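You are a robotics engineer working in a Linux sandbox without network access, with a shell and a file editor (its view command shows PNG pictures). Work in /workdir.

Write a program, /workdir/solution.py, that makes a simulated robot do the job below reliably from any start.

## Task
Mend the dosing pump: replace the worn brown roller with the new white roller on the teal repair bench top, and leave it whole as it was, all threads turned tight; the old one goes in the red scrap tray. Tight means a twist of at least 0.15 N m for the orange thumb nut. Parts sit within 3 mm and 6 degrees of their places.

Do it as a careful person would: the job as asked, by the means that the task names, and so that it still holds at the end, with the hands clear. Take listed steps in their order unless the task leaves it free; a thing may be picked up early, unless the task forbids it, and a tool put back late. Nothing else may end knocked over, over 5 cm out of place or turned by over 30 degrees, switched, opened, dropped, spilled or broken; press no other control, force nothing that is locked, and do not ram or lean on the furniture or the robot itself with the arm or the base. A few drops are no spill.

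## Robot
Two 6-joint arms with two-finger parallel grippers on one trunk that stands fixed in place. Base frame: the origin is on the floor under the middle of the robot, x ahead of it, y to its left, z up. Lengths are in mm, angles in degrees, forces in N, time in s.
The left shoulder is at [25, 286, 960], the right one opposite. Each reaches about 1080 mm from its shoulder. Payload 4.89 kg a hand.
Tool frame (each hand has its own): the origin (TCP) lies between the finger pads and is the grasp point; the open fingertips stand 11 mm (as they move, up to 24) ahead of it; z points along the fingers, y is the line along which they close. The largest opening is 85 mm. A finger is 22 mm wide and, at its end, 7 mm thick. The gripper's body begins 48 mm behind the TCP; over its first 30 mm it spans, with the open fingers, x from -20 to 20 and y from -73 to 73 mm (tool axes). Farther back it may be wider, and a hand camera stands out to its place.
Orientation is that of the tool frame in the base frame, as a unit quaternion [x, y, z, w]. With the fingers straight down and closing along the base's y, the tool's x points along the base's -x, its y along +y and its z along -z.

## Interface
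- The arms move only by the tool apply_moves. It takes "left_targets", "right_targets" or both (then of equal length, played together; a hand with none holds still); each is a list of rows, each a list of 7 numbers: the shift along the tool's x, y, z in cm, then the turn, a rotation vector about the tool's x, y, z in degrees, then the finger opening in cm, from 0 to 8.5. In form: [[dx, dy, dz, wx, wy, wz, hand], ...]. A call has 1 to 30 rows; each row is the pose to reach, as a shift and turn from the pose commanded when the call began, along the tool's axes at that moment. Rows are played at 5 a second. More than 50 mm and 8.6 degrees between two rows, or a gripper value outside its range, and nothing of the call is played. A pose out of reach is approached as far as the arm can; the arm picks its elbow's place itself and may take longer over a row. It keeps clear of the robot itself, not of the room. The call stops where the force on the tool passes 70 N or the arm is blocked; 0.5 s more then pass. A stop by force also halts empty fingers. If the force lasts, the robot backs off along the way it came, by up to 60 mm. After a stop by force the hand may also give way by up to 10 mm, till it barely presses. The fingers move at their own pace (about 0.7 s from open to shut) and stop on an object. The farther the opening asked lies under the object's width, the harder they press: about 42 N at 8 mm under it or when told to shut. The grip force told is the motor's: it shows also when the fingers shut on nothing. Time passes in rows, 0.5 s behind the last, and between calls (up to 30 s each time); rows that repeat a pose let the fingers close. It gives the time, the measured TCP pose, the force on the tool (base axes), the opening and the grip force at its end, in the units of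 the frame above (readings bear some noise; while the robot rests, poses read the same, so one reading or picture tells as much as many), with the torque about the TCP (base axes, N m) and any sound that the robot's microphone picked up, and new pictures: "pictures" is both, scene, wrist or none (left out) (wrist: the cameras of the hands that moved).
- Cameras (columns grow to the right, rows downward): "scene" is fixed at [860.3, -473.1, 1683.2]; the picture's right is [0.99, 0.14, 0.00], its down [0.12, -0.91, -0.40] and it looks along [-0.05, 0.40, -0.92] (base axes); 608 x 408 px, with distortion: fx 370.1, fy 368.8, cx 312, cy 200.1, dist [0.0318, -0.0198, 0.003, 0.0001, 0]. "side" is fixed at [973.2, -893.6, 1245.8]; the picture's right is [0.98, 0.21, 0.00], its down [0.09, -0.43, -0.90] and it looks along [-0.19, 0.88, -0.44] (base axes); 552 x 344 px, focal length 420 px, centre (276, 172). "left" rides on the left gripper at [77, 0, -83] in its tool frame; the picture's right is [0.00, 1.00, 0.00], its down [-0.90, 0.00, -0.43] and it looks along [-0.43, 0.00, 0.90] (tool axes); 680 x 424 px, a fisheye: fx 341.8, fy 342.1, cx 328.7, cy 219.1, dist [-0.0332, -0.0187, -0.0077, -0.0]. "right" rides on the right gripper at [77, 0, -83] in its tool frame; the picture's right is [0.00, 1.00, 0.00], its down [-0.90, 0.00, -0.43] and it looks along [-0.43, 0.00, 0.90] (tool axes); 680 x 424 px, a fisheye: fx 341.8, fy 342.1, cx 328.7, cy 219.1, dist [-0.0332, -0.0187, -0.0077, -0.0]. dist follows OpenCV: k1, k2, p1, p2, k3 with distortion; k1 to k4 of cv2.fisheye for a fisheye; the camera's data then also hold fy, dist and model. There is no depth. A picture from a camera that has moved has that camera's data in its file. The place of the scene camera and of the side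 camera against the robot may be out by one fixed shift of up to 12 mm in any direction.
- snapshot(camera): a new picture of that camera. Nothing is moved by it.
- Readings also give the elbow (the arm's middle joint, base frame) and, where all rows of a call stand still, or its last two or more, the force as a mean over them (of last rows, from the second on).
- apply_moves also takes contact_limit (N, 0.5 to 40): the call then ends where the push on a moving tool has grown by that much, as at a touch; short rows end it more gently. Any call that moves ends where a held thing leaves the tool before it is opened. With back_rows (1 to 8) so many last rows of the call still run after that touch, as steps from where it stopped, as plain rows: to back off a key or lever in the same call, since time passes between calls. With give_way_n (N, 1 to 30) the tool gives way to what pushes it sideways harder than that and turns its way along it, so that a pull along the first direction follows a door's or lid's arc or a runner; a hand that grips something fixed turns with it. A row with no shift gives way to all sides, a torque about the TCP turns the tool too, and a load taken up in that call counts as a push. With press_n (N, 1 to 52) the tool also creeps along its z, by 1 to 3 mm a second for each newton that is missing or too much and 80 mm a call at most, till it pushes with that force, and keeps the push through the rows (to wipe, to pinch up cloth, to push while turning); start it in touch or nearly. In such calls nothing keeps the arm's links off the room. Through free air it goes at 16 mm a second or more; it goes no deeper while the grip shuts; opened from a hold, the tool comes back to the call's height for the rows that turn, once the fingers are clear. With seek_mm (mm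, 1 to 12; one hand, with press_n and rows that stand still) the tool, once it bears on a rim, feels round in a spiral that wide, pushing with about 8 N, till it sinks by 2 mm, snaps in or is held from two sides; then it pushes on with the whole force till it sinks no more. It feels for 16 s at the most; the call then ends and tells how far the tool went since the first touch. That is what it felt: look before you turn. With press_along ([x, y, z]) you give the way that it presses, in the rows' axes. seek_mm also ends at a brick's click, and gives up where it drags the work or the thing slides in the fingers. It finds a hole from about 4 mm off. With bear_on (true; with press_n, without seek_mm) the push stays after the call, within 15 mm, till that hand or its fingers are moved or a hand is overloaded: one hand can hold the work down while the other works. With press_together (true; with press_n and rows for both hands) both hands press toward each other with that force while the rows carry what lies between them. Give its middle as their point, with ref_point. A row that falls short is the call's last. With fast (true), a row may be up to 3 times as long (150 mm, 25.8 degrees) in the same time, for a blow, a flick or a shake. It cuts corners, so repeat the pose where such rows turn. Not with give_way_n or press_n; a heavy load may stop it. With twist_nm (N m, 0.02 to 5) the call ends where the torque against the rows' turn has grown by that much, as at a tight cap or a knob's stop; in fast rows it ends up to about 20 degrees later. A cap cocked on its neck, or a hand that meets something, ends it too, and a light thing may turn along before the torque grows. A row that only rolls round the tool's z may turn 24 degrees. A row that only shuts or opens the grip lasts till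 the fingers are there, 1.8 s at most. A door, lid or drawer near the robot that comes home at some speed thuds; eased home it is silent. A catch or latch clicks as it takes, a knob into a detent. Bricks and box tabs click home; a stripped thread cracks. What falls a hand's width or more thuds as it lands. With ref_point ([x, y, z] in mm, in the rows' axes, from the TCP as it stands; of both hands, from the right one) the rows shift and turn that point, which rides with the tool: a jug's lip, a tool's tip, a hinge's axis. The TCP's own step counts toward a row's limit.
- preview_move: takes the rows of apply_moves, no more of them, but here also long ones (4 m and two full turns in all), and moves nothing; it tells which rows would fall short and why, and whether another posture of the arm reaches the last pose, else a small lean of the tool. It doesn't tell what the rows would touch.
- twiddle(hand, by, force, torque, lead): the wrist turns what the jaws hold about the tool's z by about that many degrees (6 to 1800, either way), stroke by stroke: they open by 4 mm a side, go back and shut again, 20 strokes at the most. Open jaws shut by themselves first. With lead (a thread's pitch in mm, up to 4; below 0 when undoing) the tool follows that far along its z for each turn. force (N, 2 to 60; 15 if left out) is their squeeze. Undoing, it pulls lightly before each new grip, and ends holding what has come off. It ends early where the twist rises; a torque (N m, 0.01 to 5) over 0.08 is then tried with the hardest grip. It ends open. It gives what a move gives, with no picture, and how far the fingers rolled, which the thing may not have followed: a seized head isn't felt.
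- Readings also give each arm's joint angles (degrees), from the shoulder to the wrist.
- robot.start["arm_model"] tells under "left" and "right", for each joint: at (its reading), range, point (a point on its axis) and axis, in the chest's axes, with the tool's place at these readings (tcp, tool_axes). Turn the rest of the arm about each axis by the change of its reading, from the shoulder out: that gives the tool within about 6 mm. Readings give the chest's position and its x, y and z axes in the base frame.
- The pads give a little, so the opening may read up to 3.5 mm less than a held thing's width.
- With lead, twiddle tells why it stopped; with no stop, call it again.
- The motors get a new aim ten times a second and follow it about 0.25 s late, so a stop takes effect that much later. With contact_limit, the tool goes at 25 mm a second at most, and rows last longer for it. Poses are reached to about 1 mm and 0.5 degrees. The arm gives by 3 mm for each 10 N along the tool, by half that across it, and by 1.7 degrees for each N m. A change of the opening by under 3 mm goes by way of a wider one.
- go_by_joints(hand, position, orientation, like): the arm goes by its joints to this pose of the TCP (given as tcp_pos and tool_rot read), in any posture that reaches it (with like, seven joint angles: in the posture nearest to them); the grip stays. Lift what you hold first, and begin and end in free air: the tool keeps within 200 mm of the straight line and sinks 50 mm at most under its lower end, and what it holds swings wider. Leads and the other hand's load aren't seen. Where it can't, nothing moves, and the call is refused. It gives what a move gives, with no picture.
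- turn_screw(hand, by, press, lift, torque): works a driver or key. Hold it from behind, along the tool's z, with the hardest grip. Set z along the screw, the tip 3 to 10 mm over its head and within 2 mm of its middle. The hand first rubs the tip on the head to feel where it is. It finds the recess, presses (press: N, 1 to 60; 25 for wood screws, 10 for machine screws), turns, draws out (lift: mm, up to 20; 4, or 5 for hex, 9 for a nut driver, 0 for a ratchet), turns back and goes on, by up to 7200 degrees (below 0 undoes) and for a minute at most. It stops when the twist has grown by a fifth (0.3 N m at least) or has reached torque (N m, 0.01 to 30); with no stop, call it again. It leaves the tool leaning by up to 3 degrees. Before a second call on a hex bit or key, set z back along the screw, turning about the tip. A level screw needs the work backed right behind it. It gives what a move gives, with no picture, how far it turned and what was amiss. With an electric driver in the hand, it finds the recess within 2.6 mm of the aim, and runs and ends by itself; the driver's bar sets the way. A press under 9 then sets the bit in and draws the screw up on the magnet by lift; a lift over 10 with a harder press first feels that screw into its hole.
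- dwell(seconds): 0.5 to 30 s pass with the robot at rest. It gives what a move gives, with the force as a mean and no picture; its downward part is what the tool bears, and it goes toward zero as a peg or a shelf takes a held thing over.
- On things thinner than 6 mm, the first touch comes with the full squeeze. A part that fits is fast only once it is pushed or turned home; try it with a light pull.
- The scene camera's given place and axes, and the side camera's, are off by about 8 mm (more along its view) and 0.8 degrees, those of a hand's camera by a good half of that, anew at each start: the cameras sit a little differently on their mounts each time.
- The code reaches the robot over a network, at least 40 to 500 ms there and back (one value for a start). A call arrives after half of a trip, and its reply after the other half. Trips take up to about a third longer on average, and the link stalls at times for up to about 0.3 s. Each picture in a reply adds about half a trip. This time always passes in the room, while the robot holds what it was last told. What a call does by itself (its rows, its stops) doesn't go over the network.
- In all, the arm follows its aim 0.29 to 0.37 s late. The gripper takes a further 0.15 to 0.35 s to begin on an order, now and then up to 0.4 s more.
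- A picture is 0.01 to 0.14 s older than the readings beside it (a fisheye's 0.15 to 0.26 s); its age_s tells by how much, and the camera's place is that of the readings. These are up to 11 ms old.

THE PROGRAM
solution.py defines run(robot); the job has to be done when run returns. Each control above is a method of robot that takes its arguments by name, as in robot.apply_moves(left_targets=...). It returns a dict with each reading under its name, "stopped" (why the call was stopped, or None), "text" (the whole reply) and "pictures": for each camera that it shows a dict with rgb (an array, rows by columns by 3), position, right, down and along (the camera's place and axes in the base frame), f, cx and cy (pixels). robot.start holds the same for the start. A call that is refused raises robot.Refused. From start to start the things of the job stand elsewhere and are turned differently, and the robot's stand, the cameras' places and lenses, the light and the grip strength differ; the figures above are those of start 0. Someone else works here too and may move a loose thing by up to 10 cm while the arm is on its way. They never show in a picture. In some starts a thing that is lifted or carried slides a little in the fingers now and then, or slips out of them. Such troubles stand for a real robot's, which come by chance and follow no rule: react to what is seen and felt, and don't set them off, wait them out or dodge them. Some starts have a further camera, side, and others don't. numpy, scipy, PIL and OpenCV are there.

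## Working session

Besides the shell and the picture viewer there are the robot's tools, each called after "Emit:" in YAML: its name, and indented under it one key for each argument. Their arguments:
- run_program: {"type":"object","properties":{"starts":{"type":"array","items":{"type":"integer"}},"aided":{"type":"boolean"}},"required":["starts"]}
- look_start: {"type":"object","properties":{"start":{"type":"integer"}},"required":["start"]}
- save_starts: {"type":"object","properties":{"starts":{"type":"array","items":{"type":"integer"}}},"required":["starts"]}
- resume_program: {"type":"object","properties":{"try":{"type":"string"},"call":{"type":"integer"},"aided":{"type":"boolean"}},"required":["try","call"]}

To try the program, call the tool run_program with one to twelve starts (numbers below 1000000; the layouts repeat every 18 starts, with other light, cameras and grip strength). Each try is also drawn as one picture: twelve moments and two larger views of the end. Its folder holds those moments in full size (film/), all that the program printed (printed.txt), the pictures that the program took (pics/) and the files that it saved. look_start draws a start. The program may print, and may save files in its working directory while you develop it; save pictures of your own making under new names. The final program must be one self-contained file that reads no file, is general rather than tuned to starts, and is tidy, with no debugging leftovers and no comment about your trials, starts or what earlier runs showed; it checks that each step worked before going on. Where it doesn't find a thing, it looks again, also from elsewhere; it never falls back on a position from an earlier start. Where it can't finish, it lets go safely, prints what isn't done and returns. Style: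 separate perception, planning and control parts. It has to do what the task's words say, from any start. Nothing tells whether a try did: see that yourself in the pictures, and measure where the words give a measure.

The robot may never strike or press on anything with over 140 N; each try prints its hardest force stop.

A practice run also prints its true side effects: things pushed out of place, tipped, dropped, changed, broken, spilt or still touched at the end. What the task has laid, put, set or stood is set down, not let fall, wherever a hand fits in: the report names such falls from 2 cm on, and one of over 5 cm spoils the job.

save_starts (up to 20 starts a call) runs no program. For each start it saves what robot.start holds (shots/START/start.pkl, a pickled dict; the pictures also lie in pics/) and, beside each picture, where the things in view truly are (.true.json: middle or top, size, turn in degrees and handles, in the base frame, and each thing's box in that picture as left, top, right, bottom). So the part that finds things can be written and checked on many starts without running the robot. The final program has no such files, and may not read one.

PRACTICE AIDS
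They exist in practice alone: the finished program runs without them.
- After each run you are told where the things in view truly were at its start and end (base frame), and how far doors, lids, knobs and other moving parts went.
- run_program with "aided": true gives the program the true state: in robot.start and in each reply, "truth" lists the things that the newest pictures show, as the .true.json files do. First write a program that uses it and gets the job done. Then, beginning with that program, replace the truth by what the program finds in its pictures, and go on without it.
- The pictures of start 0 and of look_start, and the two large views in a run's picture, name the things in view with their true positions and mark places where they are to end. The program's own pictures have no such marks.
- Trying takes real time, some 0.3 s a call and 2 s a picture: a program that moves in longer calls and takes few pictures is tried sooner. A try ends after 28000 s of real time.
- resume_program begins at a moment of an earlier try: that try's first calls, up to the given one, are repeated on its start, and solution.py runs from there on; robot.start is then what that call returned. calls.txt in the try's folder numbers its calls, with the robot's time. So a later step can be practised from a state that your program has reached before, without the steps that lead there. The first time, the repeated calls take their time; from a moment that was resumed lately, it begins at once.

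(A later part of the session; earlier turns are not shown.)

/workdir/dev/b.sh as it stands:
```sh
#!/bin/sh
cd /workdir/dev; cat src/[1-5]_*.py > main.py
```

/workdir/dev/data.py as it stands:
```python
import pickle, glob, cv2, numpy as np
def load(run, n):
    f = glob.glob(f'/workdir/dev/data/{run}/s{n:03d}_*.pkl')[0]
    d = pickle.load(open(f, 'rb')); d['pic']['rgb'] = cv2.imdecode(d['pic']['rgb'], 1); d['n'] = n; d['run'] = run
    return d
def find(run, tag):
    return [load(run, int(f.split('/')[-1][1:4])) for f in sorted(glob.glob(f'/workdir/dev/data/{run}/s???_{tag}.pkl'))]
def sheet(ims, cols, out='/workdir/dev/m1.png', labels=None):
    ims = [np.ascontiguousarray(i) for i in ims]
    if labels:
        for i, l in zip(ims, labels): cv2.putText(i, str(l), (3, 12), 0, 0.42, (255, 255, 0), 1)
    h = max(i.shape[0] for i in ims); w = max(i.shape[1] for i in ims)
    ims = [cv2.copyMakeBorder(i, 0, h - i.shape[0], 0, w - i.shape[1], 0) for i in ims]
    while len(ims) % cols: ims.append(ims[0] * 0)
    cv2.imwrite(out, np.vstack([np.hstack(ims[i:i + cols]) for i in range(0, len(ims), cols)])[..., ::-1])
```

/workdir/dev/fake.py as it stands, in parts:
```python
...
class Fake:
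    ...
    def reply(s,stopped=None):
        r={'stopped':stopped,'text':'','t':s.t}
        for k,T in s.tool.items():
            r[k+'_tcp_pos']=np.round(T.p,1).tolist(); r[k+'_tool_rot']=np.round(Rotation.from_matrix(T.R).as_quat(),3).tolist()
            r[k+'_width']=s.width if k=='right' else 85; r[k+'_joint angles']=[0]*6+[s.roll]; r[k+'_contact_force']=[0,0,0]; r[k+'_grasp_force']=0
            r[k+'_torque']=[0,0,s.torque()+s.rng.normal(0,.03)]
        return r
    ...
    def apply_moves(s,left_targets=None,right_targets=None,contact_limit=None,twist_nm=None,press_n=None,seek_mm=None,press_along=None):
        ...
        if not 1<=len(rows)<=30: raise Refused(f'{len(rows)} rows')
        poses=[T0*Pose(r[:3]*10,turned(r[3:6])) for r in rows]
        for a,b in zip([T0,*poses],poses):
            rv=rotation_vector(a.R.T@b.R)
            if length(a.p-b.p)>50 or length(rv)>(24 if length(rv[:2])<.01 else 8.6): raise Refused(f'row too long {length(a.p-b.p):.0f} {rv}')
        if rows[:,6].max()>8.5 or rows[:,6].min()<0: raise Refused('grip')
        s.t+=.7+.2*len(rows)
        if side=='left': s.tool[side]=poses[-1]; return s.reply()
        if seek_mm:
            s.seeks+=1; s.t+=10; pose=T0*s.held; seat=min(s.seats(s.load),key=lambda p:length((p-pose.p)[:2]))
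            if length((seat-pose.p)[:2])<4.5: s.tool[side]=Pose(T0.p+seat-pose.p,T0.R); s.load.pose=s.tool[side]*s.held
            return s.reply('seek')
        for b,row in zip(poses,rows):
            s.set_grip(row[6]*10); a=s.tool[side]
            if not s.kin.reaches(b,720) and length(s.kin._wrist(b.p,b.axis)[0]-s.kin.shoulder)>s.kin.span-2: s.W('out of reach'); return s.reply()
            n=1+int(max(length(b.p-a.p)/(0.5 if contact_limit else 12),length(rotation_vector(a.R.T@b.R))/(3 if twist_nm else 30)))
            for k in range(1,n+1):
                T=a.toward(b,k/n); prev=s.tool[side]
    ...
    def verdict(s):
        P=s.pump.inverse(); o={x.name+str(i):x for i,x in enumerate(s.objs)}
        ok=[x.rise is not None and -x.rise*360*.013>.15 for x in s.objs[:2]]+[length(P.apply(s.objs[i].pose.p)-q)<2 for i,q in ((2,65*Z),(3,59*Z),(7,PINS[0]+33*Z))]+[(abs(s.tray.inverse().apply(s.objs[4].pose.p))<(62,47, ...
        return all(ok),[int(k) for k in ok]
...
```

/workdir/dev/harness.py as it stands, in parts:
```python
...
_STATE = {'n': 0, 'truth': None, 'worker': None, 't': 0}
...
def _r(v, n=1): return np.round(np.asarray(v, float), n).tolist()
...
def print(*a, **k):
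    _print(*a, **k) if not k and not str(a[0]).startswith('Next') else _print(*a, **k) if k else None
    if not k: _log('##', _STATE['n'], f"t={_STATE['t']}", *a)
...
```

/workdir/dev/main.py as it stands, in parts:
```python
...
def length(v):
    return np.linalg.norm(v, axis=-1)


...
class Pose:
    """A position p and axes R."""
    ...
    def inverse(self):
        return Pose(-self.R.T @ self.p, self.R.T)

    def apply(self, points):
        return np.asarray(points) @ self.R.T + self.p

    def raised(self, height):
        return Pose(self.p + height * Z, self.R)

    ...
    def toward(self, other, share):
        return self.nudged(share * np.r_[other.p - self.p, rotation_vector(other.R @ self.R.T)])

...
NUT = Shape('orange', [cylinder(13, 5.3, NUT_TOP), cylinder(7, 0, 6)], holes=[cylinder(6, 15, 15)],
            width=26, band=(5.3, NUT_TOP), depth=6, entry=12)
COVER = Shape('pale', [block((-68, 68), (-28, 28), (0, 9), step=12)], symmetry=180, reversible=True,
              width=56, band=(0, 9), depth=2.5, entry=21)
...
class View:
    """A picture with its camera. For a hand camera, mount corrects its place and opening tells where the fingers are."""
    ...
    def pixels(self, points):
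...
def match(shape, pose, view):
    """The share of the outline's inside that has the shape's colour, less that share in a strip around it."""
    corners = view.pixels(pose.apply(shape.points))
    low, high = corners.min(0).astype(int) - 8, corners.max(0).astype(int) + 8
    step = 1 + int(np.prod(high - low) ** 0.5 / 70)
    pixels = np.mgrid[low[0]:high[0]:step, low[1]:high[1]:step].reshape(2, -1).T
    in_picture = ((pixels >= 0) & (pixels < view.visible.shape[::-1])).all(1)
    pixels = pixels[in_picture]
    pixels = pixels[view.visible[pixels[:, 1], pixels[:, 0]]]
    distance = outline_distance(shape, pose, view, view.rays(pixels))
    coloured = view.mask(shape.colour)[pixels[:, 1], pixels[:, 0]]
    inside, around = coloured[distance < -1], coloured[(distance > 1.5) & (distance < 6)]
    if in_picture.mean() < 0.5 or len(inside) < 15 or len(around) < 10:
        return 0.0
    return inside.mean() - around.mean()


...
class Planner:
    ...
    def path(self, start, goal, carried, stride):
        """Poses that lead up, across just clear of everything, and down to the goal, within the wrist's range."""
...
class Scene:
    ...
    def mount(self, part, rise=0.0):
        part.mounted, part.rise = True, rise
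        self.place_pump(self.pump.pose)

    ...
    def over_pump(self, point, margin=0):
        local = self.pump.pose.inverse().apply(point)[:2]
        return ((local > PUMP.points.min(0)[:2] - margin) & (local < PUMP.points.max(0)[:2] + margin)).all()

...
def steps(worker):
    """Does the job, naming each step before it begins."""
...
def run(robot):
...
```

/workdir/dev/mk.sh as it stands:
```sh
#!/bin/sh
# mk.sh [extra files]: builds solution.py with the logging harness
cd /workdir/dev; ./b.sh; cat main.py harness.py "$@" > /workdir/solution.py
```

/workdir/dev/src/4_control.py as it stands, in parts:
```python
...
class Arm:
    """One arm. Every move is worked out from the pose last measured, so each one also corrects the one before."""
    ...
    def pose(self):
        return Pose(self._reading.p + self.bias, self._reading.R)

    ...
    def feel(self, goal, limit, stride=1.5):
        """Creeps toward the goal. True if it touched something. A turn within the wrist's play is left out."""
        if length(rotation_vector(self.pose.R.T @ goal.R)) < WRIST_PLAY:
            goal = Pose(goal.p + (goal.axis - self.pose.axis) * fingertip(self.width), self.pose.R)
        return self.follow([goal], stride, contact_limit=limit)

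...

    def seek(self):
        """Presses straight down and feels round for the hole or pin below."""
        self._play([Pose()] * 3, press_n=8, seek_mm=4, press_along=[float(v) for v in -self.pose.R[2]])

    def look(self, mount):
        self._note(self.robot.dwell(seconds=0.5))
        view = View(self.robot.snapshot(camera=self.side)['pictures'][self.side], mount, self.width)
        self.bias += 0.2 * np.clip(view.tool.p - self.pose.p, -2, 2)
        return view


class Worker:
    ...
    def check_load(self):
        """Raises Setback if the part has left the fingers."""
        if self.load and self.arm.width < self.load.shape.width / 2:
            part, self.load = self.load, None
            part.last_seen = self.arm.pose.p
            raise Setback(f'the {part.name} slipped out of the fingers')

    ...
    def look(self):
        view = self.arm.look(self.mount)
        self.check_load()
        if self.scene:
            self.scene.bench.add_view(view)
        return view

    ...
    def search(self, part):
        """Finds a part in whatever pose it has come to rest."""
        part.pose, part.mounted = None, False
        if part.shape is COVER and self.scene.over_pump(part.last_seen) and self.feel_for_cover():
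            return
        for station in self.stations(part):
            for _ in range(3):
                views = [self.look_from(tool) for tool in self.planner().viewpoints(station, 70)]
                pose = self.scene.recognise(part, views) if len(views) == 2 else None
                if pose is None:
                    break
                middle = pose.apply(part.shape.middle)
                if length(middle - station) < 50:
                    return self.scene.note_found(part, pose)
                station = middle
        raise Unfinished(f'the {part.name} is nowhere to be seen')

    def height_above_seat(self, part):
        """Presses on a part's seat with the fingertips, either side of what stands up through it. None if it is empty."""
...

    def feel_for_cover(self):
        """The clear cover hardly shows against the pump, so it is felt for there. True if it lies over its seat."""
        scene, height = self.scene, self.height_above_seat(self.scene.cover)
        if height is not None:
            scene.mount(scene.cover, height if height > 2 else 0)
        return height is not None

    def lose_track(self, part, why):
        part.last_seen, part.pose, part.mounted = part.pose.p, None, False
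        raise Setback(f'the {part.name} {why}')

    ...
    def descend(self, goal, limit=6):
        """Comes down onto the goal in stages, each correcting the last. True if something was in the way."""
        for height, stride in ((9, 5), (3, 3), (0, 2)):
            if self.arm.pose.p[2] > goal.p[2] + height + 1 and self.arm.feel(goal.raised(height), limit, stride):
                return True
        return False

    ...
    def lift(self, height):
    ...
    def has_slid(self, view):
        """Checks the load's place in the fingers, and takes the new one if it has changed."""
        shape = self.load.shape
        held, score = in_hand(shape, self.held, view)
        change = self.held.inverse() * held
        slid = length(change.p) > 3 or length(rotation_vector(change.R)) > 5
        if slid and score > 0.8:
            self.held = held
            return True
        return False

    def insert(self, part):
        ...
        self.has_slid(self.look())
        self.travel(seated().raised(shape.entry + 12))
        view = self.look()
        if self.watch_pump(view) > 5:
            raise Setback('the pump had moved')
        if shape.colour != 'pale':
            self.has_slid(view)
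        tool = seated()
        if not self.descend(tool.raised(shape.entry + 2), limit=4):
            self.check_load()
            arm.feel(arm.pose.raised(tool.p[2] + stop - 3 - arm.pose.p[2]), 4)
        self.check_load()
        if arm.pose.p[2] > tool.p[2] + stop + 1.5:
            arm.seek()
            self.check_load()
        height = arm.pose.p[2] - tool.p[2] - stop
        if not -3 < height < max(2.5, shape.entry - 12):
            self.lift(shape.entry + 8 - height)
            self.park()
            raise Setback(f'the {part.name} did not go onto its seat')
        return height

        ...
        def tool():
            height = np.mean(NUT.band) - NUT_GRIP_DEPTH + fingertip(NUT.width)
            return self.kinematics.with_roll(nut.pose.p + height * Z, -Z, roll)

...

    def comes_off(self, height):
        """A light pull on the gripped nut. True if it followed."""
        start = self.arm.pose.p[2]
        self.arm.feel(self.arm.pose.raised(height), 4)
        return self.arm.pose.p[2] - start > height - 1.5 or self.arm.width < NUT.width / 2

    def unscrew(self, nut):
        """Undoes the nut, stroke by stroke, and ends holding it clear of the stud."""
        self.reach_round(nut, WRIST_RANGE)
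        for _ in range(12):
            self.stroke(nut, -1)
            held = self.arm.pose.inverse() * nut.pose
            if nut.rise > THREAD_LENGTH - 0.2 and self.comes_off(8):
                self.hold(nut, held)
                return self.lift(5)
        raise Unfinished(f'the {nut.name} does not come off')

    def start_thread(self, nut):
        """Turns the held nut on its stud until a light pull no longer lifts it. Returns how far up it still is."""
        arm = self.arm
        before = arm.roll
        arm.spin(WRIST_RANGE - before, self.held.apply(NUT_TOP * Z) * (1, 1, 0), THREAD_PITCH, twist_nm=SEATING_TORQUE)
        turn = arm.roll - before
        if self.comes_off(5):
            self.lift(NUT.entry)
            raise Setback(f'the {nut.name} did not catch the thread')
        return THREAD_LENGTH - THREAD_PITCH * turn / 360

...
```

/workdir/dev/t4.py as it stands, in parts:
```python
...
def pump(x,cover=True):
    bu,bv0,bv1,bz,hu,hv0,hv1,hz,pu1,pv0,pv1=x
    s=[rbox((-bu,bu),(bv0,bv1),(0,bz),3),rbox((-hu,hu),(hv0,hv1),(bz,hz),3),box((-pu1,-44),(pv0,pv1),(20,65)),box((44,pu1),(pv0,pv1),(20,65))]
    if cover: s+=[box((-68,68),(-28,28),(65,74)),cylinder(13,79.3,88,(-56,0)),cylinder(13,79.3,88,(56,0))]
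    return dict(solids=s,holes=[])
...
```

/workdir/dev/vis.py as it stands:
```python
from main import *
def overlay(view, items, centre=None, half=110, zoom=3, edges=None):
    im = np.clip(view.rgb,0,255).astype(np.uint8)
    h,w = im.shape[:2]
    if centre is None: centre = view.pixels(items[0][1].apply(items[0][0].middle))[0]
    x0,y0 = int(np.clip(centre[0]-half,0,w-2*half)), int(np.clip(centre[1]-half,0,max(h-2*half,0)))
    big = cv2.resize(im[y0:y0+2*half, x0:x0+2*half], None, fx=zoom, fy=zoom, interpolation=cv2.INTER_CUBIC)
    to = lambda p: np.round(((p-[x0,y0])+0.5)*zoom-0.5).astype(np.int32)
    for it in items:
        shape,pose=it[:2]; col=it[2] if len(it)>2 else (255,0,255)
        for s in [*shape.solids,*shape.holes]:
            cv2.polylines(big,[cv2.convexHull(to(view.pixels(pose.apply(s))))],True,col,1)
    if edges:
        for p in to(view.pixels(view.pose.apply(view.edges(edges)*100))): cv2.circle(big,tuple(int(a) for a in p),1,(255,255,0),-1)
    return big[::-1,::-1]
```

```bash
cd /workdir/dev; cat > ed.py <<'E'
def sub(path, old, new, count=1):
    s=open(path).read()
    assert s.count(old)>=1, (path, old[:60])
    assert count!=1 or s.count(old)==1, (path, old[:60], s.count(old))
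    open(path,'w').write(s.replace(old,new))
def between(path, a, b, new):
    s=open(path).read(); i=s.index(a); j=s.index(b,i) if b else len(s)
    open(path,'w').write(s[:i]+new+s[j:])
S,P,L,C,J=[f'/workdir/dev/src/{n}.py' for n in ('1_shapes','2_perception','3_planning','4_control','5_job')]
E
python - <<'E'
from ed import *
between(C,"    def seek(","    def look(self, mount)",'''    def press(self, **options):
        """Pushes straight down with a light, steady force."""
        self._play([Pose()] * 4, press_n=8, press_along=[float(v) for v in -self.pose.R[2]], **options)

    def seek(self):
        """Presses, and feels round for the hole or pin below."""
        self.press(seek_mm=4)

''')
between(C,"        if not self.descend(tool.raised(shape.entry + 2), limit=4):","        if not -3 < height",'''        bottom = tool.p[2] + stop

        def creep():
            arm.feel(arm.pose.raised(bottom - 3 - arm.pose.p[2]), 4)

        self.descend(tool.raised(shape.entry + 2), limit=4)
        for push in (creep, arm.press, creep, arm.seek):
            self.check_load()
            if arm.pose.p[2] > bottom + 1.5:
                push()
        self.check_load()
        height = arm.pose.p[2] - bottom
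''')
between(C,"    def comes_off(","    def unscrew",'''    def comes_off(self):
        """A light pull on the gripped nut. True if it followed."""
        start = self.arm.pose.p[2]
        self.arm.feel(self.arm.pose.raised(5), 4)
        return self.arm.pose.p[2] - start > 2.5 or self.arm.width < NUT.width / 2

''')
sub(C,"self.comes_off(8)","self.comes_off()")
sub(C,"self.comes_off(5)","self.comes_off()")
sub(C,"return self.lift(5)","return self.lift(NUT.entry - 3)")
sub(C,"if part.shape is COVER and self.scene.over_pump(part.last_seen) and self.feel_for_cover():","if part.shape.colour == 'pale' and self.feel_for(part):")
between(C,"    def feel_for_cover","    def lose_track",'''    def feel_for(self, part):
        """A pale part hardly shows against the pump, so one lost over its seat is felt for. True if it is there."""
        if not part.seat or length((part.last_seen - (self.scene.pump.pose * part.seat).p)[:2]) > 25:
            return False
        height = self.height_above_seat(part)
        if height is not None:
            self.scene.mount(part, height if height > 2 else 0)
        return height is not None

''')
sub(P,'''less that share in a strip around it."""''','''less a penalty for that colour around it."""''')
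sub(P,"return inside.mean() - around.mean()","return inside.mean() - around.mean() ** 2")
sub(C,"if slid and score > 0.8:","if slid and score > 0.85:")
sub('fake.py',"        if seek_mm:\n","        if press_n and not seek_mm: return s.reply()\n        if seek_mm:\n")
E
cat > inject.py <<'E'

# ---- injected drops (development only) ----
_INJ = {'load': None, 'left': None, 'done': set(), 'rng': None, 'step': ''}
_P_DROP, _P_EARLY = 0.75, 0.6
_play = Arm._play
def _play2(self, steps, **options):
    w = _STATE['worker']
    if _INJ['rng'] is None: _INJ['rng'] = np.random.default_rng(int(abs(sum(self.robot.start['right_tcp_pos'])) * 10 + float(self.robot.start['pictures']['scene']['rgb'].mean()) * 1000))
    rng, load = _INJ['rng'], getattr(w, 'load', None)
    if load is not _INJ['load']:
        _INJ['load'], _INJ['left'] = load, None
        key = load and (load.name, w.scene.new_roller.seat is None, w.scene.new_roller.mounted)
        if load and key not in _INJ['done']:
            _INJ['done'].add(key)
            if rng.random() < _P_DROP: _INJ['left'] = rng.uniform(6, 45) if rng.random() < _P_EARLY else rng.uniform(45, 260)
    if load and _INJ['left'] is not None and self.side == 'right' and 'twist_nm' not in options and 'press_n' not in options:
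        way = np.cumsum([length(b.p - a.p) for a, b in zip([Pose(), *steps], steps)])
        if way[-1] > _INJ['left']:
            k = int(np.searchsorted(way, _INJ['left'])); before = ([Pose(), *steps])[k]
            last = before.toward(steps[k], 1 - (way[k] - _INJ['left']) / max(length(steps[k].p - before.p), 1e-6))
            _INJ['left'] = None
            _play(self, [*steps[:k], last], **options)
            self.opening = self.width + 6; _play(self, [Pose()]); self.opening = 0; _play(self, [Pose()])
            print(f'INJECTED drop of {load.name} at', _r(w.scene.pump.pose.inverse().apply((self.pose * w.held).p)), 'width', self.width)
            return True
        _INJ['left'] -= way[-1]
    return _play(self, steps, **options)
Arm._play = _play2
E
./mk.sh inject.py; cat > fk2.py <<'E'
import sys, os
os.makedirs('/tmp/fk'+sys.argv[1], exist_ok=True); os.chdir('/tmp/fk'+sys.argv[1]); os.system('rm -f *')
sys.path[:0]=['/workdir','/workdir/dev']
import fake, solution
f=fake.Fake(int(sys.argv[1]),seed=1); solution.run(f); print(f.verdict(), f.warn)
E
(python fk2.py 0 > f0.log 2>&1 & python fk2.py 4 > f8.log 2>&1; wait); cat f0.log f8.log
```

```text
cal [1.01, 2.65, 1.04, -0.33, 0.28, 0.13] [885.94, -151.04, 740.09] -45.0 0.19
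   !! fall nut 52 call 111 [ 904. -262.  819.]
INJECTED drop of right thumb nut at [91.3, -65.2, 51.9] width 0.0
Trying again: the right thumb nut slipped out of the fingers.
   !! fall worn 68 call 164 [ 936. -209.  874.]
INJECTED drop of worn roller at [78.0, -0.5, 95.7] width 0.0
Trying again: the worn roller slipped out of the fingers.
   !! fall white 40 call 204 [724. -18. 814.]
INJECTED drop of white roller at [-208.9, -21.1, 39.9] width 0.0
Trying again: the white roller slipped out of the fingers.
   !! fall nut 7 call 285 [772. -95. 775.]
INJECTED drop of left thumb nut at [-120.9, -40.9, 7.4] width 25.5
   !! fall nut 27 call 348 [ 904. -263.  795.]
INJECTED drop of right thumb nut at [92.2, -66.8, 27.5] width 0.0
Trying again: the right thumb nut slipped out of the fingers.
The pump is mended.
calls 415 pics 62 sim 628.8999999999997 wall 95 cpu 89
(True, [1, 1, 1, 1, 1, 1]) {'fall nut 52': 1, 'fall worn 68': 1, 'fall white 40': 1, 'fall nut 7': 1, 'fall nut 27': 1}
cal [1.05, 2.61, 1.04, -0.35, 0.27, 0.12] [850.95, -257.02, 740.11] -44.99 0.19
   !! fall nut 49 call 70 [ 749. -203.  816.]
INJECTED drop of left thumb nut at [-109.9, -33.7, 48.9] width 0.0
Trying again: the left thumb nut slipped out of the fingers.
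   !! fall cover 16 call 127 [ 851. -257.  843.]
INJECTED drop of cover at [-0.1, 0.1, 81.3] width 0.0
Trying again: the cover slipped out of the fingers.
   !! fall disc 41 call 159 [ 834. -258.  873.]
INJECTED drop of rotor disc at [-11.1, -12.2, 100.0] width 0.0
Trying again: the rotor disc slipped out of the fingers.
   !! fall white 37 call 219 [ 676. -109.  811.]
INJECTED drop of white roller at [-228.4, -18.9, 37.2] width 0.0
Trying again: the white roller slipped out of the fingers.
   !! fall disc 27 call 261 [ 763. -261.  848.]
INJECTED drop of rotor disc at [-60.1, -64.9, 75.4] width 0.0
Trying again: the rotor disc slipped out of the fingers.
   !! fall nut 29 call 382 [ 856. -416.  796.]
INJECTED drop of right thumb nut at [115.9, -108.4, 28.6] width 0.0
Trying again: the right thumb nut slipped out of the fingers.
The pump is mended.
calls 447 pics 68 sim 673.6999999999999 wall 105 cpu 100
(True, [1, 1, 1, 1, 1, 1]) {'fall nut 49': 1, 'fall cover 16': 1, 'fall disc 41': 1, 'fall white 37': 1, 'fall disc 27': 1, 'fall nut 29': 1}
```

Emit:
run_program:
  starts: [22,23,24,25]
  aided: true

```text
start 22: the program ran to its end; ended at 1134 s after 467 calls; force stops 0; side effects: none; picture: runs/011_start22/film.png
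truly, at the start (base frame, mm): white roller middle [674.0, -107.0, 753.0], turned 81.0 degrees; white roller middle [846.0, -238.0, 786.0], turned -45.0 degrees; blue rotor disc middle [851.0, -257.0, 809.0], turned -45.0 degrees; clear pump cover middle [851.0, -257.0, 810.0], turned -45.0 degrees; orange thumb nut middle [811.0, -217.0, 822.0], turned -45.0 degrees; orange thumb nut middle [890.0, -296.0, 822.0], turned -45.0 degrees; worn brown roller middle [837.0, -270.0, 786.0], turned -45.0 degrees; scrap top [1020.0, -384.0, 744.0], turned -45.0 degrees
truly, at the end (base frame, mm): white roller middle [837.0, -270.0, 786.0], turned 82.0 degrees; blue rotor disc middle [851.0, -256.0, 809.0], turned -45.0 degrees; clear pump cover middle [850.0, -257.0, 810.0], turned 135.0 degrees; orange thumb nut middle [811.0, -217.0, 822.0], turned 92.0 degrees; orange thumb nut middle [890.0, -296.0, 822.0], turned 113.0 degrees; worn brown roller middle [1024.0, -387.0, 757.0], turned 93.0 degrees; scrap top [1020.0, -384.0, 744.0], turned -45.0 degrees; dosing pump middle [867.0, -240.0, 783.0], turned -45.0 degrees
cal [1.16, 0.02, -4.35, 0.13, -0.32, 0.37] [850.11, -256.79, 739.5] -44.99 0.26
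INJECTED drop of left thumb nut at [-56.3, 0.1, 92.8] width 0.0
Trying again: the left thumb nut slipped out of the fingers.
INJECTED drop of cover at [0.5, -0.3, 86.7] width 0.0
Trying again: the cover slipped out of the fingers.
INJECTED drop of rotor disc at [0.5, -0.4, 65.1] width 18.1
INJECTED drop of worn roller at [0.2, -19.0, 63.0] width 0.1
Trying again: the worn roller slipped out of the fingers.
INJECTED drop of white roller at [-231.6, -18.4, 36.0] width 0.0
Trying again: the white roller slipped out of the fingers.
INJECTED drop of cover at [9.9, -139.6, 36.6] width 0.0
Trying again: the cover slipped out of the fingers.
INJECTED drop of left thumb nut at [-119.2, -41.6, 11.1] width 0.0
Trying again: the left thumb nut slipped out of the fingers.
The pump is mended.
calls 467 pics 67 sim 1133.7 wall 1844 cpu 74

start 23: the program ran to its end; ended at 924 s after 545 calls; force stops 0; side effects: none; picture: runs/011_start23/film.png
truly, at the start (base frame, mm): white roller middle [680.0, 11.0, 753.0], turned -110.0 degrees; blue rotor disc middle [886.0, -151.0, 809.0], turned -45.0 degrees; clear pump cover middle [886.0, -151.0, 810.0], turned -45.0 degrees; orange thumb nut middle [846.0, -111.0, 822.0], turned -45.0 degrees; orange thumb nut middle [926.0, -190.0, 822.0], turned -45.0 degrees; worn brown roller middle [873.0, -164.0, 786.0], turned -45.0 degrees; scrap top [1056.0, -278.0, 744.0], turned -45.0 degrees
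truly, at the end (base frame, mm): white roller middle [873.0, -165.0, 786.0], turned -115.0 degrees; white roller middle [881.0, -132.0, 786.0], turned -46.0 degrees; blue rotor disc middle [886.0, -151.0, 809.0], turned -45.0 degrees; clear pump cover middle [886.0, -151.0, 810.0], turned 135.0 degrees; orange thumb nut middle [774.0, -94.0, 747.0], turned 41.0 degrees; orange thumb nut middle [888.0, -310.0, 747.0], turned 18.0 degrees; worn brown roller middle [1045.0, -282.0, 757.0], turned 68.0 degrees; scrap top [1056.0, -278.0, 744.0], turned -45.0 degrees; dosing pump middle [903.0, -134.0, 783.0], turned -45.0 degrees
cal [0.84, -1.7, 1.76, -0.24, 0.27, 0.22] [886.01, -151.3, 739.49] -45.07 0.26
INJECTED drop of rotor disc at [0.3, 0.8, 69.9] width 0.0
Trying again: the rotor disc slipped out of the fingers.
INJECTED drop of cover at [1.0, -130.7, 32.5] width 0.0
Trying again: the cover slipped out of the fingers.
INJECTED drop of left thumb nut at [-118.2, -39.8, 38.5] width 0.0
Trying again: the left thumb nut slipped out of the fingers.
Trying again: the left thumb nut did not sit well in the fingers.
Trying again: the left thumb nut did not sit well in the fingers.
Trying again: the left thumb nut did not sit well in the fingers.
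Trying again: the left thumb nut did not sit well in the fingers.
Trying again: the left thumb nut did not sit well in the fingers.
Trying again: the left thumb nut did not sit well in the fingers.
Trying again: the left thumb nut did not sit well in the fingers.
Trying again: the left thumb nut did not sit well in the fingers.
Trying again: the left thumb nut did not sit well in the fingers.
Trying again: the left thumb nut did not sit well in the fingers.
Trying again: the left thumb nut did not sit well in the fingers.
Not done: "fit the left thumb nut" and the steps after it, because the left thumb nut gave too much trouble.
calls 545 pics 99 sim 924.3 wall 1491 cpu 115

start 24: the program ran to its end; ended at 875 s after 423 calls; force stops 0; side effects: none; picture: runs/011_start24/film.png
truly, at the start (base frame, mm): white roller middle [781.0, -89.0, 753.0], turned -8.0 degrees; white roller middle [881.0, -132.0, 786.0], turned -45.0 degrees; blue rotor disc middle [886.0, -151.0, 809.0], turned -45.0 degrees; clear pump cover middle [886.0, -151.0, 810.0], turned -45.0 degrees; orange thumb nut middle [846.0, -111.0, 822.0], turned -45.0 degrees; orange thumb nut middle [926.0, -190.0, 822.0], turned -45.0 degrees; worn brown roller middle [873.0, -164.0, 786.0], turned -45.0 degrees; scrap top [1056.0, -278.0, 744.0], turned -45.0 degrees
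truly, at the end (base frame, mm): white roller middle [872.0, -165.0, 786.0], turned -69.0 degrees; white roller middle [881.0, -132.0, 786.0], turned -45.0 degrees; blue rotor disc middle [886.0, -150.0, 809.0], turned 75.0 degrees; clear pump cover middle [886.0, -151.0, 810.0], turned -45.0 degrees; orange thumb nut middle [846.0, -111.0, 822.0], turned -158.0 degrees; orange thumb nut middle [925.0, -190.0, 822.0], turned 114.0 degrees; worn brown roller middle [1044.0, -281.0, 757.0], turned 71.0 degrees; scrap top [1056.0, -278.0, 744.0], turned -45.0 degrees; dosing pump middle [902.0, -134.0, 783.0], turned -45.0 degrees
cal [-2.75, 1.68, 8.31, 0.46, 0.35, -0.4] [885.68, -150.71, 739.58] -44.9 0.28
INJECTED drop of left thumb nut at [-67.2, -4.6, 101.1] width 0.0
Trying again: the left thumb nut slipped out of the fingers.
INJECTED drop of rotor disc at [0.0, 1.1, 69.0] width 0.3
Trying again: the rotor disc slipped out of the fingers.
INJECTED drop of worn roller at [-0.3, -19.8, 41.6] width 19.6
INJECTED drop of rotor disc at [-114.1, -129.3, 29.9] width 0.1
Trying again: the rotor disc slipped out of the fingers.
Trying again: the left thumb nut was not where it had been.
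The pump is mended.
calls 423 pics 63 sim 874.5 wall 1638 cpu 87

start 25: the program ran to its end; ended at 1136 s after 591 calls; force stops 0; side effects: none; picture: runs/011_start25/film.png
truly, at the start (base frame, mm): white roller middle [801.0, -67.0, 753.0], turned 171.0 degrees; white roller middle [904.0, -156.0, 786.0], turned -45.0 degrees; blue rotor disc middle [886.0, -151.0, 809.0], turned -45.0 degrees; clear pump cover middle [886.0, -151.0, 810.0], turned -45.0 degrees; orange thumb nut middle [846.0, -111.0, 822.0], turned -45.0 degrees; orange thumb nut middle [926.0, -190.0, 822.0], turned -45.0 degrees; worn brown roller middle [873.0, -164.0, 786.0], turned -45.0 degrees; scrap top [1056.0, -278.0, 744.0], turned -45.0 degrees
truly, at the end (base frame, mm): white roller middle [873.0, -165.0, 786.0], turned 167.0 degrees; white roller middle [904.0, -156.0, 786.0], turned -45.0 degrees; white roller middle [881.0, -132.0, 786.0], turned -45.0 degrees; blue rotor disc middle [886.0, -151.0, 809.0], turned -45.0 degrees; clear pump cover middle [886.0, -151.0, 810.0], turned -44.0 degrees; orange thumb nut middle [778.0, -96.0, 747.0], turned 95.0 degrees; orange thumb nut middle [888.0, -311.0, 747.0], turned 18.0 degrees; worn brown roller middle [1045.0, -282.0, 757.0], turned 76.0 degrees; scrap top [1056.0, -278.0, 744.0], turned -45.0 degrees; dosing pump middle [903.0, -134.0, 783.0], turned -45.0 degrees
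cal [4.73, 1.05, 6.35, 0.09, 0.49, 0.2] [886.18, -150.83, 740.13] -45.07 0.28
INJECTED drop of cover at [1.3, 1.1, 88.1] width 0.0
Trying again: the cover slipped out of the fingers.
INJECTED drop of worn roller at [-0.4, -18.5, 56.3] width 0.0
Trying again: the worn roller slipped out of the fingers.
INJECTED drop of white roller at [-72.0, -9.0, 99.8] width 0.0
Trying again: the white roller slipped out of the fingers.
INJECTED drop of rotor disc at [-112.1, -125.1, 31.3] width 0.0
Trying again: the rotor disc slipped out of the fingers.
INJECTED drop of cover at [-0.3, -0.9, 76.5] width 17.8
Trying again: the cover slipped out of the fingers.
INJECTED drop of left thumb nut at [-139.4, -61.8, 29.2] width 0.1
Trying again: the left thumb nut slipped out of the fingers.
Trying again: the left thumb nut did not catch the thread.
Trying again: the left thumb nut did not catch the thread.
Trying again: the left thumb nut did not go onto its seat.
Trying again: the left thumb nut did not sit well in the fingers.
Trying again: the left thumb nut did not sit well in the fingers.
Trying again: the left thumb nut did not sit well in the fingers.
Trying again: the left thumb nut did not sit well in the fingers.
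Trying again: the left thumb nut did not sit well in the fingers.
Trying again: the left thumb nut did not sit well in the fingers.
Trying again: the left thumb nut did not sit well in the fingers.
Trying again: the left thumb nut slipped out of the fingers.
Not done: "fit the left thumb nut" and the steps after it, because the left thumb nut gave too much trouble.
calls 591 pics 112 sim 1135.5 wall 1799 cpu 122
```

```bash
cd /workdir; for s in 22 23 24 25; do mkdir -p dev/data/r11_$s; cp runs/011_start$s/s*.pkl runs/011_start$s/log.txt dev/data/r11_$s/; done; grep -A62 'INJECTED drop of left' runs/011_start23/log.txt | cut -c1-200 | grep -v 'dwell\|> recog\|> confirm\|> grasp\|> has_s'
```

```text
## 293 t=556.3 INJECTED drop of left thumb nut at [-118.2, -39.8, 38.5] width 0.0
## 293 t=556.3 Trying again: the left thumb nut slipped out of the fingers.
  > search left thumb nut
294 t=560.5 apply (7, [0.0, -0.02, -3.18, -0.32, -0.13, -29.7, 8.5])  -> [772.4, -95.0, 837.9] J7 -30.3 w 84.6 F [0.4, -0.1, 1.3] T [-0.03, 0.01, 0.02] 
296 snapshot right
      ~  | pump [885.8, -151.2, 739.5] -45.01 bias [0.1, -0.55, -1.11]
297 t=565.7 apply (13, [-0.11, -0.14, 1.55, 0.18, 0.21, 74.93, 8.5])  -> [775.4, -94.8, 822.4] J7 44.9 w 84.6 F [0.3, -0.5, -0.6] T [0.0, -0.02, 0.0] 
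299 snapshot right
    match orange 0.96
    match orange 0.98
  < recognise ([778.9, -132.5, 753.7], [-0.01, -0.01, -1.0]) cpu 3.7
  < grasp None cpu 5.2
  < grasp None cpu 4.6
  < grasp None cpu 5.4
  < grasp ([778.8, -132.6, 765.8], [0.0, -0.0, -1.0], 42) cpu 0.1
  > take left thumb nut [778.8, -132.6, 765.8] 42
      ~ left thumb nut err [-0.2, -0.6, -0.8] yaw -0.0 tilt 179.0/180 | pump [885.8, -151.2, 739.5] -45.01 bias [0.11, -0.54, -1.04]
300 t=589.2 apply (7, [-2.16, -3.05, 2.76, -0.12, 0.0, -30.26, 4.2])  -> [778.2, -131.8, 794.9] J7 11.6 w 42.1 F [0.0, -0.4, 0.2] T [-0.02, -0.02, 0.01] 
302 snapshot right
    match orange 0.96
  < confirm True cpu 0.1
      ~ left thumb nut err [-0.1, -0.4, -0.8] yaw 0.0 tilt 179.0/180 | pump [885.8, -151.2, 739.5] -45.01 bias [0.1, -0.57, -1.03]
303 t=592.1 apply (4, [-0.07, 0.0, 1.92, 0.12, -0.23, -1.91, 4.2]) {'contact_limit': 6} -> [779.6, -132.1, 775.1] J7 9.7 w 42.1 F [0.3, -0.6, 0.2] T [0.0, -0.01, 0.0] 
304 t=593.3 apply (2, [0.08, 0.04, 0.53, 0.0, 0.0, 0.0, 4.2]) {'contact_limit': 6} -> [778.2, -131.7, 770.6] J7 9.8 w 42.1 F [-0.5, -0.4, 0.0] T [0.05, 0.0, 0.01] 
305 t=594.4 apply (2, [-0.06, -0.01, 0.38, 0.0, 0.0, 0.0, 4.2]) {'contact_limit': 6} -> [779.8, -131.9, 766.7] J7 9.7 w 42.1 F [-0.4, -0.9, 0.5] T [-0.03, 0.01, -0.04] 
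306 t=596.6 apply (1, [0.0, 0.0, 0.0, 0.0, 0.0, 0.0, 0.0])  -> [779.8, -132.0, 766.6] J7 9.7 w 26.1 F [0.3, 0.6, 0.1] T [0.0, 0.01, 0.01] 
  > lift 17
307 t=598.3 apply (5, [0.0, -0.0, -1.7, 0.0, 0.0, 0.0, 0.0]) {'contact_limit': 8} -> [780.0, -131.9, 783.5] J7 9.7 w 26.1 F [-0.4, -0.1, 1.0] T [0.02, 0.0, 0.02] 
  > park 179.04
308 t=600.6 apply (4, [0.46, 3.8, -0.52, -0.06, 0.48, -12.93, 0.0])  -> [774.5, -93.5, 789.5] J7 -0.4 w 26.1 F [0.4, 1.6, -0.2] T [-0.04, -0.01, 0.02] 
  > lower [774.2, -94.7, 765.6]
309 t=602.4 apply (5, [0.05, -0.06, 1.79, 0.0, 0.0, 0.0, 0.0]) {'contact_limit': 3} -> [773.4, -94.4, 771.9] J7 -0.4 w 26.1 F [-0.2, -0.1, 0.3] T [-0.02, -0.02, 0.03] 
310 t=604.2 apply (9, [-0.08, 0.0, 1.03, 0.0, 0.0, 0.0, 0.0]) {'contact_limit': 2.5} -> [773.4, -94.0, 766.8] J7 -0.4 w 26.1 F [0.9, 0.0, -0.1] T [0.01, -0.01, 0.0] STOP stopped in row 7 (right hand):
  > release
311 t=605.6 apply (1, [0.0, 0.0, 0.0, 0.0, 0.0, 0.0, 3.8])  -> [773.1, -93.6, 766.8] J7 -0.3 w 37.9 F [-0.2, -0.2, -1.0] T [0.03, 0.03, -0.03] 
312 t=606.9 apply (3, [0.02, 0.01, -3.0, 0.0, 0.0, 0.0, 3.8])  -> [772.0, -92.8, 796.2] J7 -0.3 w 37.9 F [0.1, -0.7, -0.1] T [0.0, 0.01, -0.01] 
  > search left thumb nut
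313 t=610.1 apply (7, [0.03, -0.12, -4.16, 0.28, -0.38, -29.93, 8.5])  -> [773.3, -95.7, 838.3] J7 -30.5 w 84.8 F [-0.6, 0.3, 0.0] T [-0.02, 0.0, -0.04] 
315 snapshot right
      ~  | pump [885.8, -151.2, 739.5] -45.01 bias [0.17, -0.55, -1.05]
316 t=615.2 apply (13, [-0.04, 0.19, 1.59, -0.06, 0.27, 75.04, 8.5])  -> [772.8, -92.9, 821.3] J7 45.1 w 84.8 F [0.4, -0.7, -0.5] T [0.02, -0.01, -0.04] 
318 snapshot right
    match orange 0.97
    match orange 0.97
  < recognise ([772.3, -95.0, 734.5], [-0.03, 0.04, 1.0]) cpu 3.3
  < grasp None cpu 5.3
  < grasp ([772.0, -94.6, 765.9], [0.0, 0.0, -1.0], 42) cpu 0.2
  > take left thumb nut [772.0, -94.6, 765.9] 42
      ~ left thumb nut err [0.1, -0.7, -5.0] yaw 0.0 tilt 3.0/180 | pump [885.8, -151.2, 739.5] -45.01 bias [0.19, -0.54, -1.01]
```

```bash
cd /workdir; grep -A150 'INJECTED drop of left' runs/011_start25/log.txt | cut -c1-200 | grep -v 'dwell\|> recog\|> confirm\|> grasp\|> has_s\|> track\|< track' | sed -E 's/ T \[.*\] (STOP)?.*/ \1/'
```

```text
## 345 t=695.2 INJECTED drop of left thumb nut at [-139.4, -61.8, 29.2] width 0.1
## 345 t=695.2 Trying again: the left thumb nut slipped out of the fingers.
  > search left thumb nut
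346 t=697.4 apply (1, [0.01, 0.0, -2.57, 0.09, -0.21, 0.89, 8.5])  -> [743.9, -95.6, 823.7] J7 -29.9 w 85.2 F [-0.1, 0.7, 0.4] 
348 snapshot right
      ~  | pump [886.4, -150.9, 740.1] -45.09 bias [0.18, -0.29, -0.68]
349 t=702.6 apply (13, [-0.01, -0.0, 0.08, 0.18, 0.21, 75.12, 8.5])  -> [743.2, -95.4, 821.7] J7 45.3 w 85.2 F [0.1, 0.1, -0.2] 
351 snapshot right
    match orange 0.96
    match orange 0.96
  < recognise ([734.7, -50.3, 737.7], [-0.48, -0.43, 0.76]) cpu 3.8
  < grasp None cpu 1.6
  < grasp ([730.2, -54.5, 766.8], [0.0, 0.0, -1.0], 42) cpu 0.1
  > take left thumb nut [730.2, -54.5, 766.8] 42
      ~ left thumb nut err [1.2, 0.5, -3.6] yaw 0.0 tilt 40.1/180 | pump [886.4, -150.9, 740.1] -45.09 bias [0.17, -0.29, -0.63]
352 t=713.6 apply (12, [3.21, 2.92, 2.61, -0.2, 0.18, -72.22, 4.2])  -> [729.8, -53.6, 795.7] J7 -23.7 w 42.0 F [0.3, 0.6, 0.8] 
354 snapshot right
    match orange 0.96
  < confirm True cpu 0.1
      ~ left thumb nut err [0.5, 0.8, -3.6] yaw -0.0 tilt 40.1/180 | pump [886.4, -150.9, 740.1] -45.09 bias [0.15, -0.28, -0.62]
355 t=716.6 apply (4, [0.03, -0.02, 1.94, -0.0, -0.26, -10.46, 4.2]) {'contact_limit': 6} -> [729.6, -54.5, 776.1] J7 -34.1 w 42.0 F [-0.7, 0.4, 0.2] 
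356 t=717.8 apply (2, [-0.02, 0.04, 0.57, 0.0, 0.0, 0.0, 4.2]) {'contact_limit': 6} -> [729.7, -54.5, 770.1] J7 -34.0 w 42.0 F [-0.5, 0.6, -0.3] 
357 t=719.0 apply (2, [-0.02, 0.05, 0.27, 0.0, 0.0, 0.0, 4.2]) {'contact_limit': 6} -> [729.4, -54.6, 768.1] J7 -34.0 w 42.0 F [0.6, -0.7, -0.2] 
358 t=720.5 apply (1, [0.0, 0.0, 0.0, 0.0, 0.0, 0.0, 0.0])  -> [729.4, -54.6, 768.1] J7 -34.0 w 25.9 F [-0.3, 0.3, 0.4] 
  > lift 17
359 t=722.3 apply (5, [-0.01, -0.0, -1.7, 0.0, 0.0, 0.0, 0.0]) {'contact_limit': 8} -> [729.7, -53.3, 784.6] J7 -33.9 w 25.9 F [-0.8, -0.9, 0.1] 
  > park 0
360 t=726.9 apply (15, [-1.47, -3.96, -0.51, 17.93, 37.15, -50.37, 0.0])  -> [770.4, -66.6, 790.0] J7 -73.9 w 25.9 F [0.0, 0.2, -0.5] 
  > lower [770.1, -66.1, 767.3]
361 t=728.6 apply (5, [-1.15, 0.0, 1.26, 0.0, 0.0, 0.0, 0.0]) {'contact_limit': 3} -> [769.8, -65.5, 773.2] J7 -73.8 w 25.9 F [0.2, 0.5, -0.8] 
362 t=730.3 apply (9, [-0.62, -0.02, 0.82, 0.0, 0.0, 0.0, 0.0]) {'contact_limit': 2.5} -> [769.6, -65.8, 769.8] J7 -73.8 w 25.9 F [0.1, 0.6, 0.2] STOP
  > release
363 t=731.6 apply (1, [0.0, 0.0, 0.0, 0.0, 0.0, 0.0, 3.8])  -> [769.6, -65.8, 769.7] J7 -73.8 w 37.9 F [0.3, -0.4, 0.0] 
364 t=733.0 apply (3, [1.91, 0.02, -2.31, 0.0, 0.0, 0.0, 3.8])  -> [769.6, -64.6, 799.8] J7 -73.7 w 37.9 F [0.2, 0.3, -0.4] 
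366 snapshot right
    match orange 0.28
  < confirm False cpu 0.1
  > search left thumb nut
      ~  | pump [886.4, -150.9, 740.1] -45.09 bias [0.15, -0.19, -0.68]
367 t=739.2 apply (15, [3.27, 0.06, -1.62, -20.46, -35.98, 57.71, 8.5])  -> [773.1, -79.6, 833.1] J7 -29.3 w 85.4 F [0.0, -0.6, -0.3] 
369 snapshot right
      ~  | pump [886.4, -150.9, 740.1] -45.09 bias [0.17, -0.16, -0.64]
370 t=744.5 apply (13, [-0.01, 0.02, 1.02, 0.03, 0.12, 75.27, 8.5])  -> [773.9, -79.3, 823.1] J7 46.0 w 85.4 F [-0.8, 0.3, -1.1] 
372 snapshot right
    match orange 0.96
    match orange 0.97
  < recognise ([773.7, -87.1, 736.0], [-0.01, -0.03, 1.0]) cpu 3.3
  < grasp ([773.6, -87.4, 765.3], [0.0, 0.0, -1.0], 42) cpu 0.3
  > take left thumb nut [773.6, -87.4, 765.3] 42
      ~ left thumb nut err [-0.4, -0.3, -3.5] yaw -0.0 tilt 1.6/180 | pump [886.4, -150.9, 740.1] -45.09 bias [0.15, -0.15, -0.68]
373 t=753.1 apply (9, [-0.36, -0.7, 2.91, -0.23, -0.03, -45.06, 4.2])  -> [773.1, -87.3, 794.4] J7 0.5 w 42.2 F [-0.7, -0.4, 0.5] 
375 snapshot right
    match orange 0.97
  < confirm True cpu 0.1
      ~ left thumb nut err [-0.3, -0.2, -3.5] yaw -0.0 tilt 1.6/180 | pump [886.4, -150.9, 740.1] -45.09 bias [0.14, -0.11, -0.66]
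376 t=756.1 apply (4, [-0.04, 0.01, 1.94, -0.11, -0.02, -1.2, 4.2]) {'contact_limit': 6} -> [774.3, -86.6, 775.0] J7 -0.9 w 42.2 F [-0.5, -0.5, -0.1] 
377 t=757.4 apply (3, [0.08, -0.05, 0.6, 0.0, 0.0, 0.0, 4.2]) {'contact_limit': 6} -> [772.5, -87.9, 769.2] J7 -0.9 w 42.2 F [0.4, 0.2, -0.9] 
378 t=758.6 apply (2, [-0.12, 0.03, 0.32, 0.0, 0.0, 0.0, 4.2]) {'contact_limit': 6} -> [774.3, -87.9, 765.1] J7 -1.0 w 42.2 F [-0.1, 0.1, 0.3] 
379 t=760.6 apply (1, [0.0, 0.0, 0.0, 0.0, 0.0, 0.0, 0.0])  -> [774.3, -87.9, 765.1] J7 -1.0 w 24.9 F [-0.4, 0.9, -0.2] 
  > lift 17
380 t=762.4 apply (5, [0.01, 0.01, -1.7, 0.0, 0.0, 0.0, 0.0]) {'contact_limit': 8} -> [773.8, -87.3, 782.1] J7 -0.9 w 24.9 F [0.6, -0.1, -0.5] 
  > insert left thumb nut
382 snapshot right
    match orange 0.85
    in_hand [-0.4, -0.0, 0.3] [-0.0, -0.0, 0.0]
  < has_slid False cpu 0.2
      ~ HELD left thumb nut err [-0.6, -0.4, -4.5] yaw -0.0 tilt 1.6/180 | pump [886.4, -150.9, 740.1] -45.09 bias [0.17, -0.14, -0.62]
383 t=770.5 apply (26, [-6.23, -4.23, -8.56, 2.3, -0.39, -155.63, 0.0])  -> [845.5, -111.0, 868.6] J7 -159.3 w 24.9 F [-0.1, -0.4, 0.1] 
385 snapshot right
    match orange 0.88
    in_hand [-0.7, 0.0, 0.8] [-0.0, -0.3, 0.1]
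  < has_slid False cpu 0.2
      ~ HELD left thumb nut err [0.5, 0.0, -3.9] yaw 0.0 tilt 0.5/178 | pump [886.2, -150.9, 740.1] -45.04 bias [0.09, -0.19, -0.63]
386 t=773.4 apply (1, [-0.0, 0.04, 0.25, 0.0, 0.0, 0.0, 0.0]) {'contact_limit': 4} -> [845.2, -111.0, 865.7] J7 -159.2 w 24.9 F [0.2, -0.4, -0.9] 
387 t=774.6 apply (2, [-0.0, 0.03, 0.55, 0.0, 0.0, 0.0, 0.0]) {'contact_limit': 4} -> [845.0, -111.1, 860.4] J7 -159.2 w 24.9 F [-0.2, -0.1, -0.7] 
388 t=775.7 apply (2, [0.02, 0.01, 0.32, 0.0, 0.0, 0.0, 0.0]) {'contact_limit': 4} -> [845.3, -111.6, 856.4] J7 -159.3 w 24.9 F [0.7, -0.2, -0.5] 
389 t=777.9 apply (7, [-0.03, 0.01, 1.02, 0.0, 0.0, 0.0, 0.0]) {'contact_limit': 4} -> [845.2, -111.4, 846.7] J7 -159.3 w 24.9 F [-0.4, -0.1, 0.1] 
  < insert -2.5273180233402854 cpu 1.7
  > start_thread left thumb nut
390 t=781.4 apply (14, [0.01, 0.03, 0.09, 0.0, 0.0, -32.7, 0.0]) {'twist_nm': 0.12} -> [845.7, -112.1, 845.0] J7 167.4 w 24.9 F [0.0, -0.4, -0.7] 
  > comes_off
391 t=783.0 apply (4, [0.01, 0.0, -0.5, 0.0, 0.0, 0.0, 0.0]) {'contact_limit': 4} -> [846.0, -111.2, 850.0] J7 168.0 w 24.9 F [0.0, -0.3, -1.1] 
  < comes_off True cpu 0.0
  > lift 12
392 t=784.4 apply (3, [0.03, 0.0, -1.2, 0.0, 0.0, 0.0, 0.0]) {'contact_limit': 8} -> [845.0, -111.8, 862.8] J7 168.0 w 24.9 F [0.5, -0.3, -0.1] 
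## 392 t=784.4 Trying again: the left thumb nut did not catch the thread.
  > insert left thumb nut
394 snapshot right
    match orange 0.87
    in_hand [-0.7, -0.1, 0.7] [-0.0, -0.3, 0.1]
  < has_slid False cpu 0.2
      ~ HELD left thumb nut err [0.0, 0.4, -3.9] yaw 0.0 tilt 0.9/178 | pump [886.2, -150.9, 740.1] -45.04 bias [0.1, -0.2, -0.63]
395 t=792.6 apply (27, [0.05, -0.02, -0.5, -0.0, -0.05, 178.86, 0.0])  -> [846.1, -111.6, 867.6] J7 -13.2 w 24.9 F [-0.1, -0.5, -0.1] 
396 t=798.0 apply (23, [0.04, 0.06, 0.04, -0.5, -0.32, -146.13, 0.0])  -> [845.1, -111.2, 867.1] J7 -159.3 w 24.9 F [-0.5, 0.1, -0.2] 
398 snapshot right
    match orange 0.89
    in_hand [-0.8, 0.0, 0.9] [-0.0, -0.4, 0.1]
  < has_slid False cpu 0.1
      ~ HELD left thumb nut err [0.1, -0.2, -4.5] yaw -0.0 tilt 0.3/178 | pump [886.0, -151.0, 740.1] -45.13 bias [0.11, -0.22, -0.68]
399 t=801.0 apply (3, [0.04, 0.02, 0.69, 0.0, 0.0, 0.0, 0.0]) {'contact_limit': 4} -> [845.5, -112.0, 859.7] J7 -159.3 w 24.9 F [-0.4, -0.6, -0.1] 
400 t=802.2 apply (2, [-0.01, -0.06, 0.24, 0.0, 0.0, 0.0, 0.0]) {'contact_limit': 4} -> [845.8, -111.1, 858.0] J7 -159.3 w 24.9 F [-0.3, -0.1, -0.2] 
401 t=804.4 apply (8, [-0.02, 0.02, 1.17, 0.0, 0.0, 0.0, 0.0]) {'contact_limit': 4} -> [845.7, -110.8, 850.4] J7 -159.3 w 24.9 F [-0.5, -0.7, -0.9] STOP
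  < insert 1.123592603300267 cpu 1.4
  > start_thread left thumb nut
402 t=808.0 apply (14, [0.01, 0.03, 0.09, 0.0, 0.0, -32.7, 0.0]) {'twist_nm': 0.12} -> [845.9, -110.9, 850.0] J7 167.7 w 24.9 F [-0.3, -1.1, 0.6] 
  > comes_off
403 t=809.5 apply (4, [0.01, -0.0, -0.5, 0.0, 0.0, 0.0, 0.0]) {'contact_limit': 4} -> [845.8, -110.9, 856.0] J7 167.5 w 24.9 F [0.0, 0.9, -0.9] 
  < comes_off True cpu 0.0
  > lift 12
404 t=810.9 apply (3, [0.03, -0.0, -1.2, 0.0, 0.0, 0.0, 0.0]) {'contact_limit': 8} -> [845.3, -110.6, 867.3] J7 167.6 w 24.9 F [-0.4, 0.4, 0.1] 
## 404 t=810.9 Trying again: the left thumb nut did not catch the thread.
  > insert left thumb nut
406 snapshot right
    match orange 0.87
    in_hand [-0.7, -0.1, 0.7] [0.0, -0.2, -0.1]
  < has_slid False cpu 0.2
      ~ HELD left thumb nut err [0.2, -0.5, -4.5] yaw 0.0 tilt 0.7/178 | pump [886.0, -151.0, 740.1] -45.13 bias [0.07, -0.2, -0.67]
407 t=819.5 apply (27, [-0.0, 0.03, -0.05, 0.17, 0.1, 179.11, 0.0])  -> [846.0, -111.1, 868.0] J7 -12.9 w 24.9 F [-0.1, 0.2, 0.7] 
408 t=824.9 apply (23, [0.06, 0.0, 0.07, -0.02, -0.05, -146.41, 0.0])  -> [845.0, -111.0, 866.6] J7 -159.3 w 24.9 F [0.3, -0.1, 0.1] 
410 snapshot right
```

```bash
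cd /workdir/dev; python - <<'E'
from main import *
from data import *
from vis import overlay
def V(r): return View(r['pic'], r['mount'], r['w'])
ims=[];lab=[]
for run,ns in (('r11_23',(296,299,302,315,318)),('r11_25',(348,351,354,366,369,372,382))):
    for n in ns:
        r=load(run,n); v=V(r)
        c=sorted([x for x in r['truth'] if 'nut' in x['name']],key=lambda x:length(np.array(x['centre'])-r['p']))
        for x in c[:2 if n in (296,348,351) else 1]:
            ims.append(overlay(v,[],centre=v.pixels(np.array(x['centre']))[0],half=55,zoom=2)); lab.append(f"{n} t{x['tilt']}")
sheet(ims,5,labels=lab)
E
```

```text
(no output)
```

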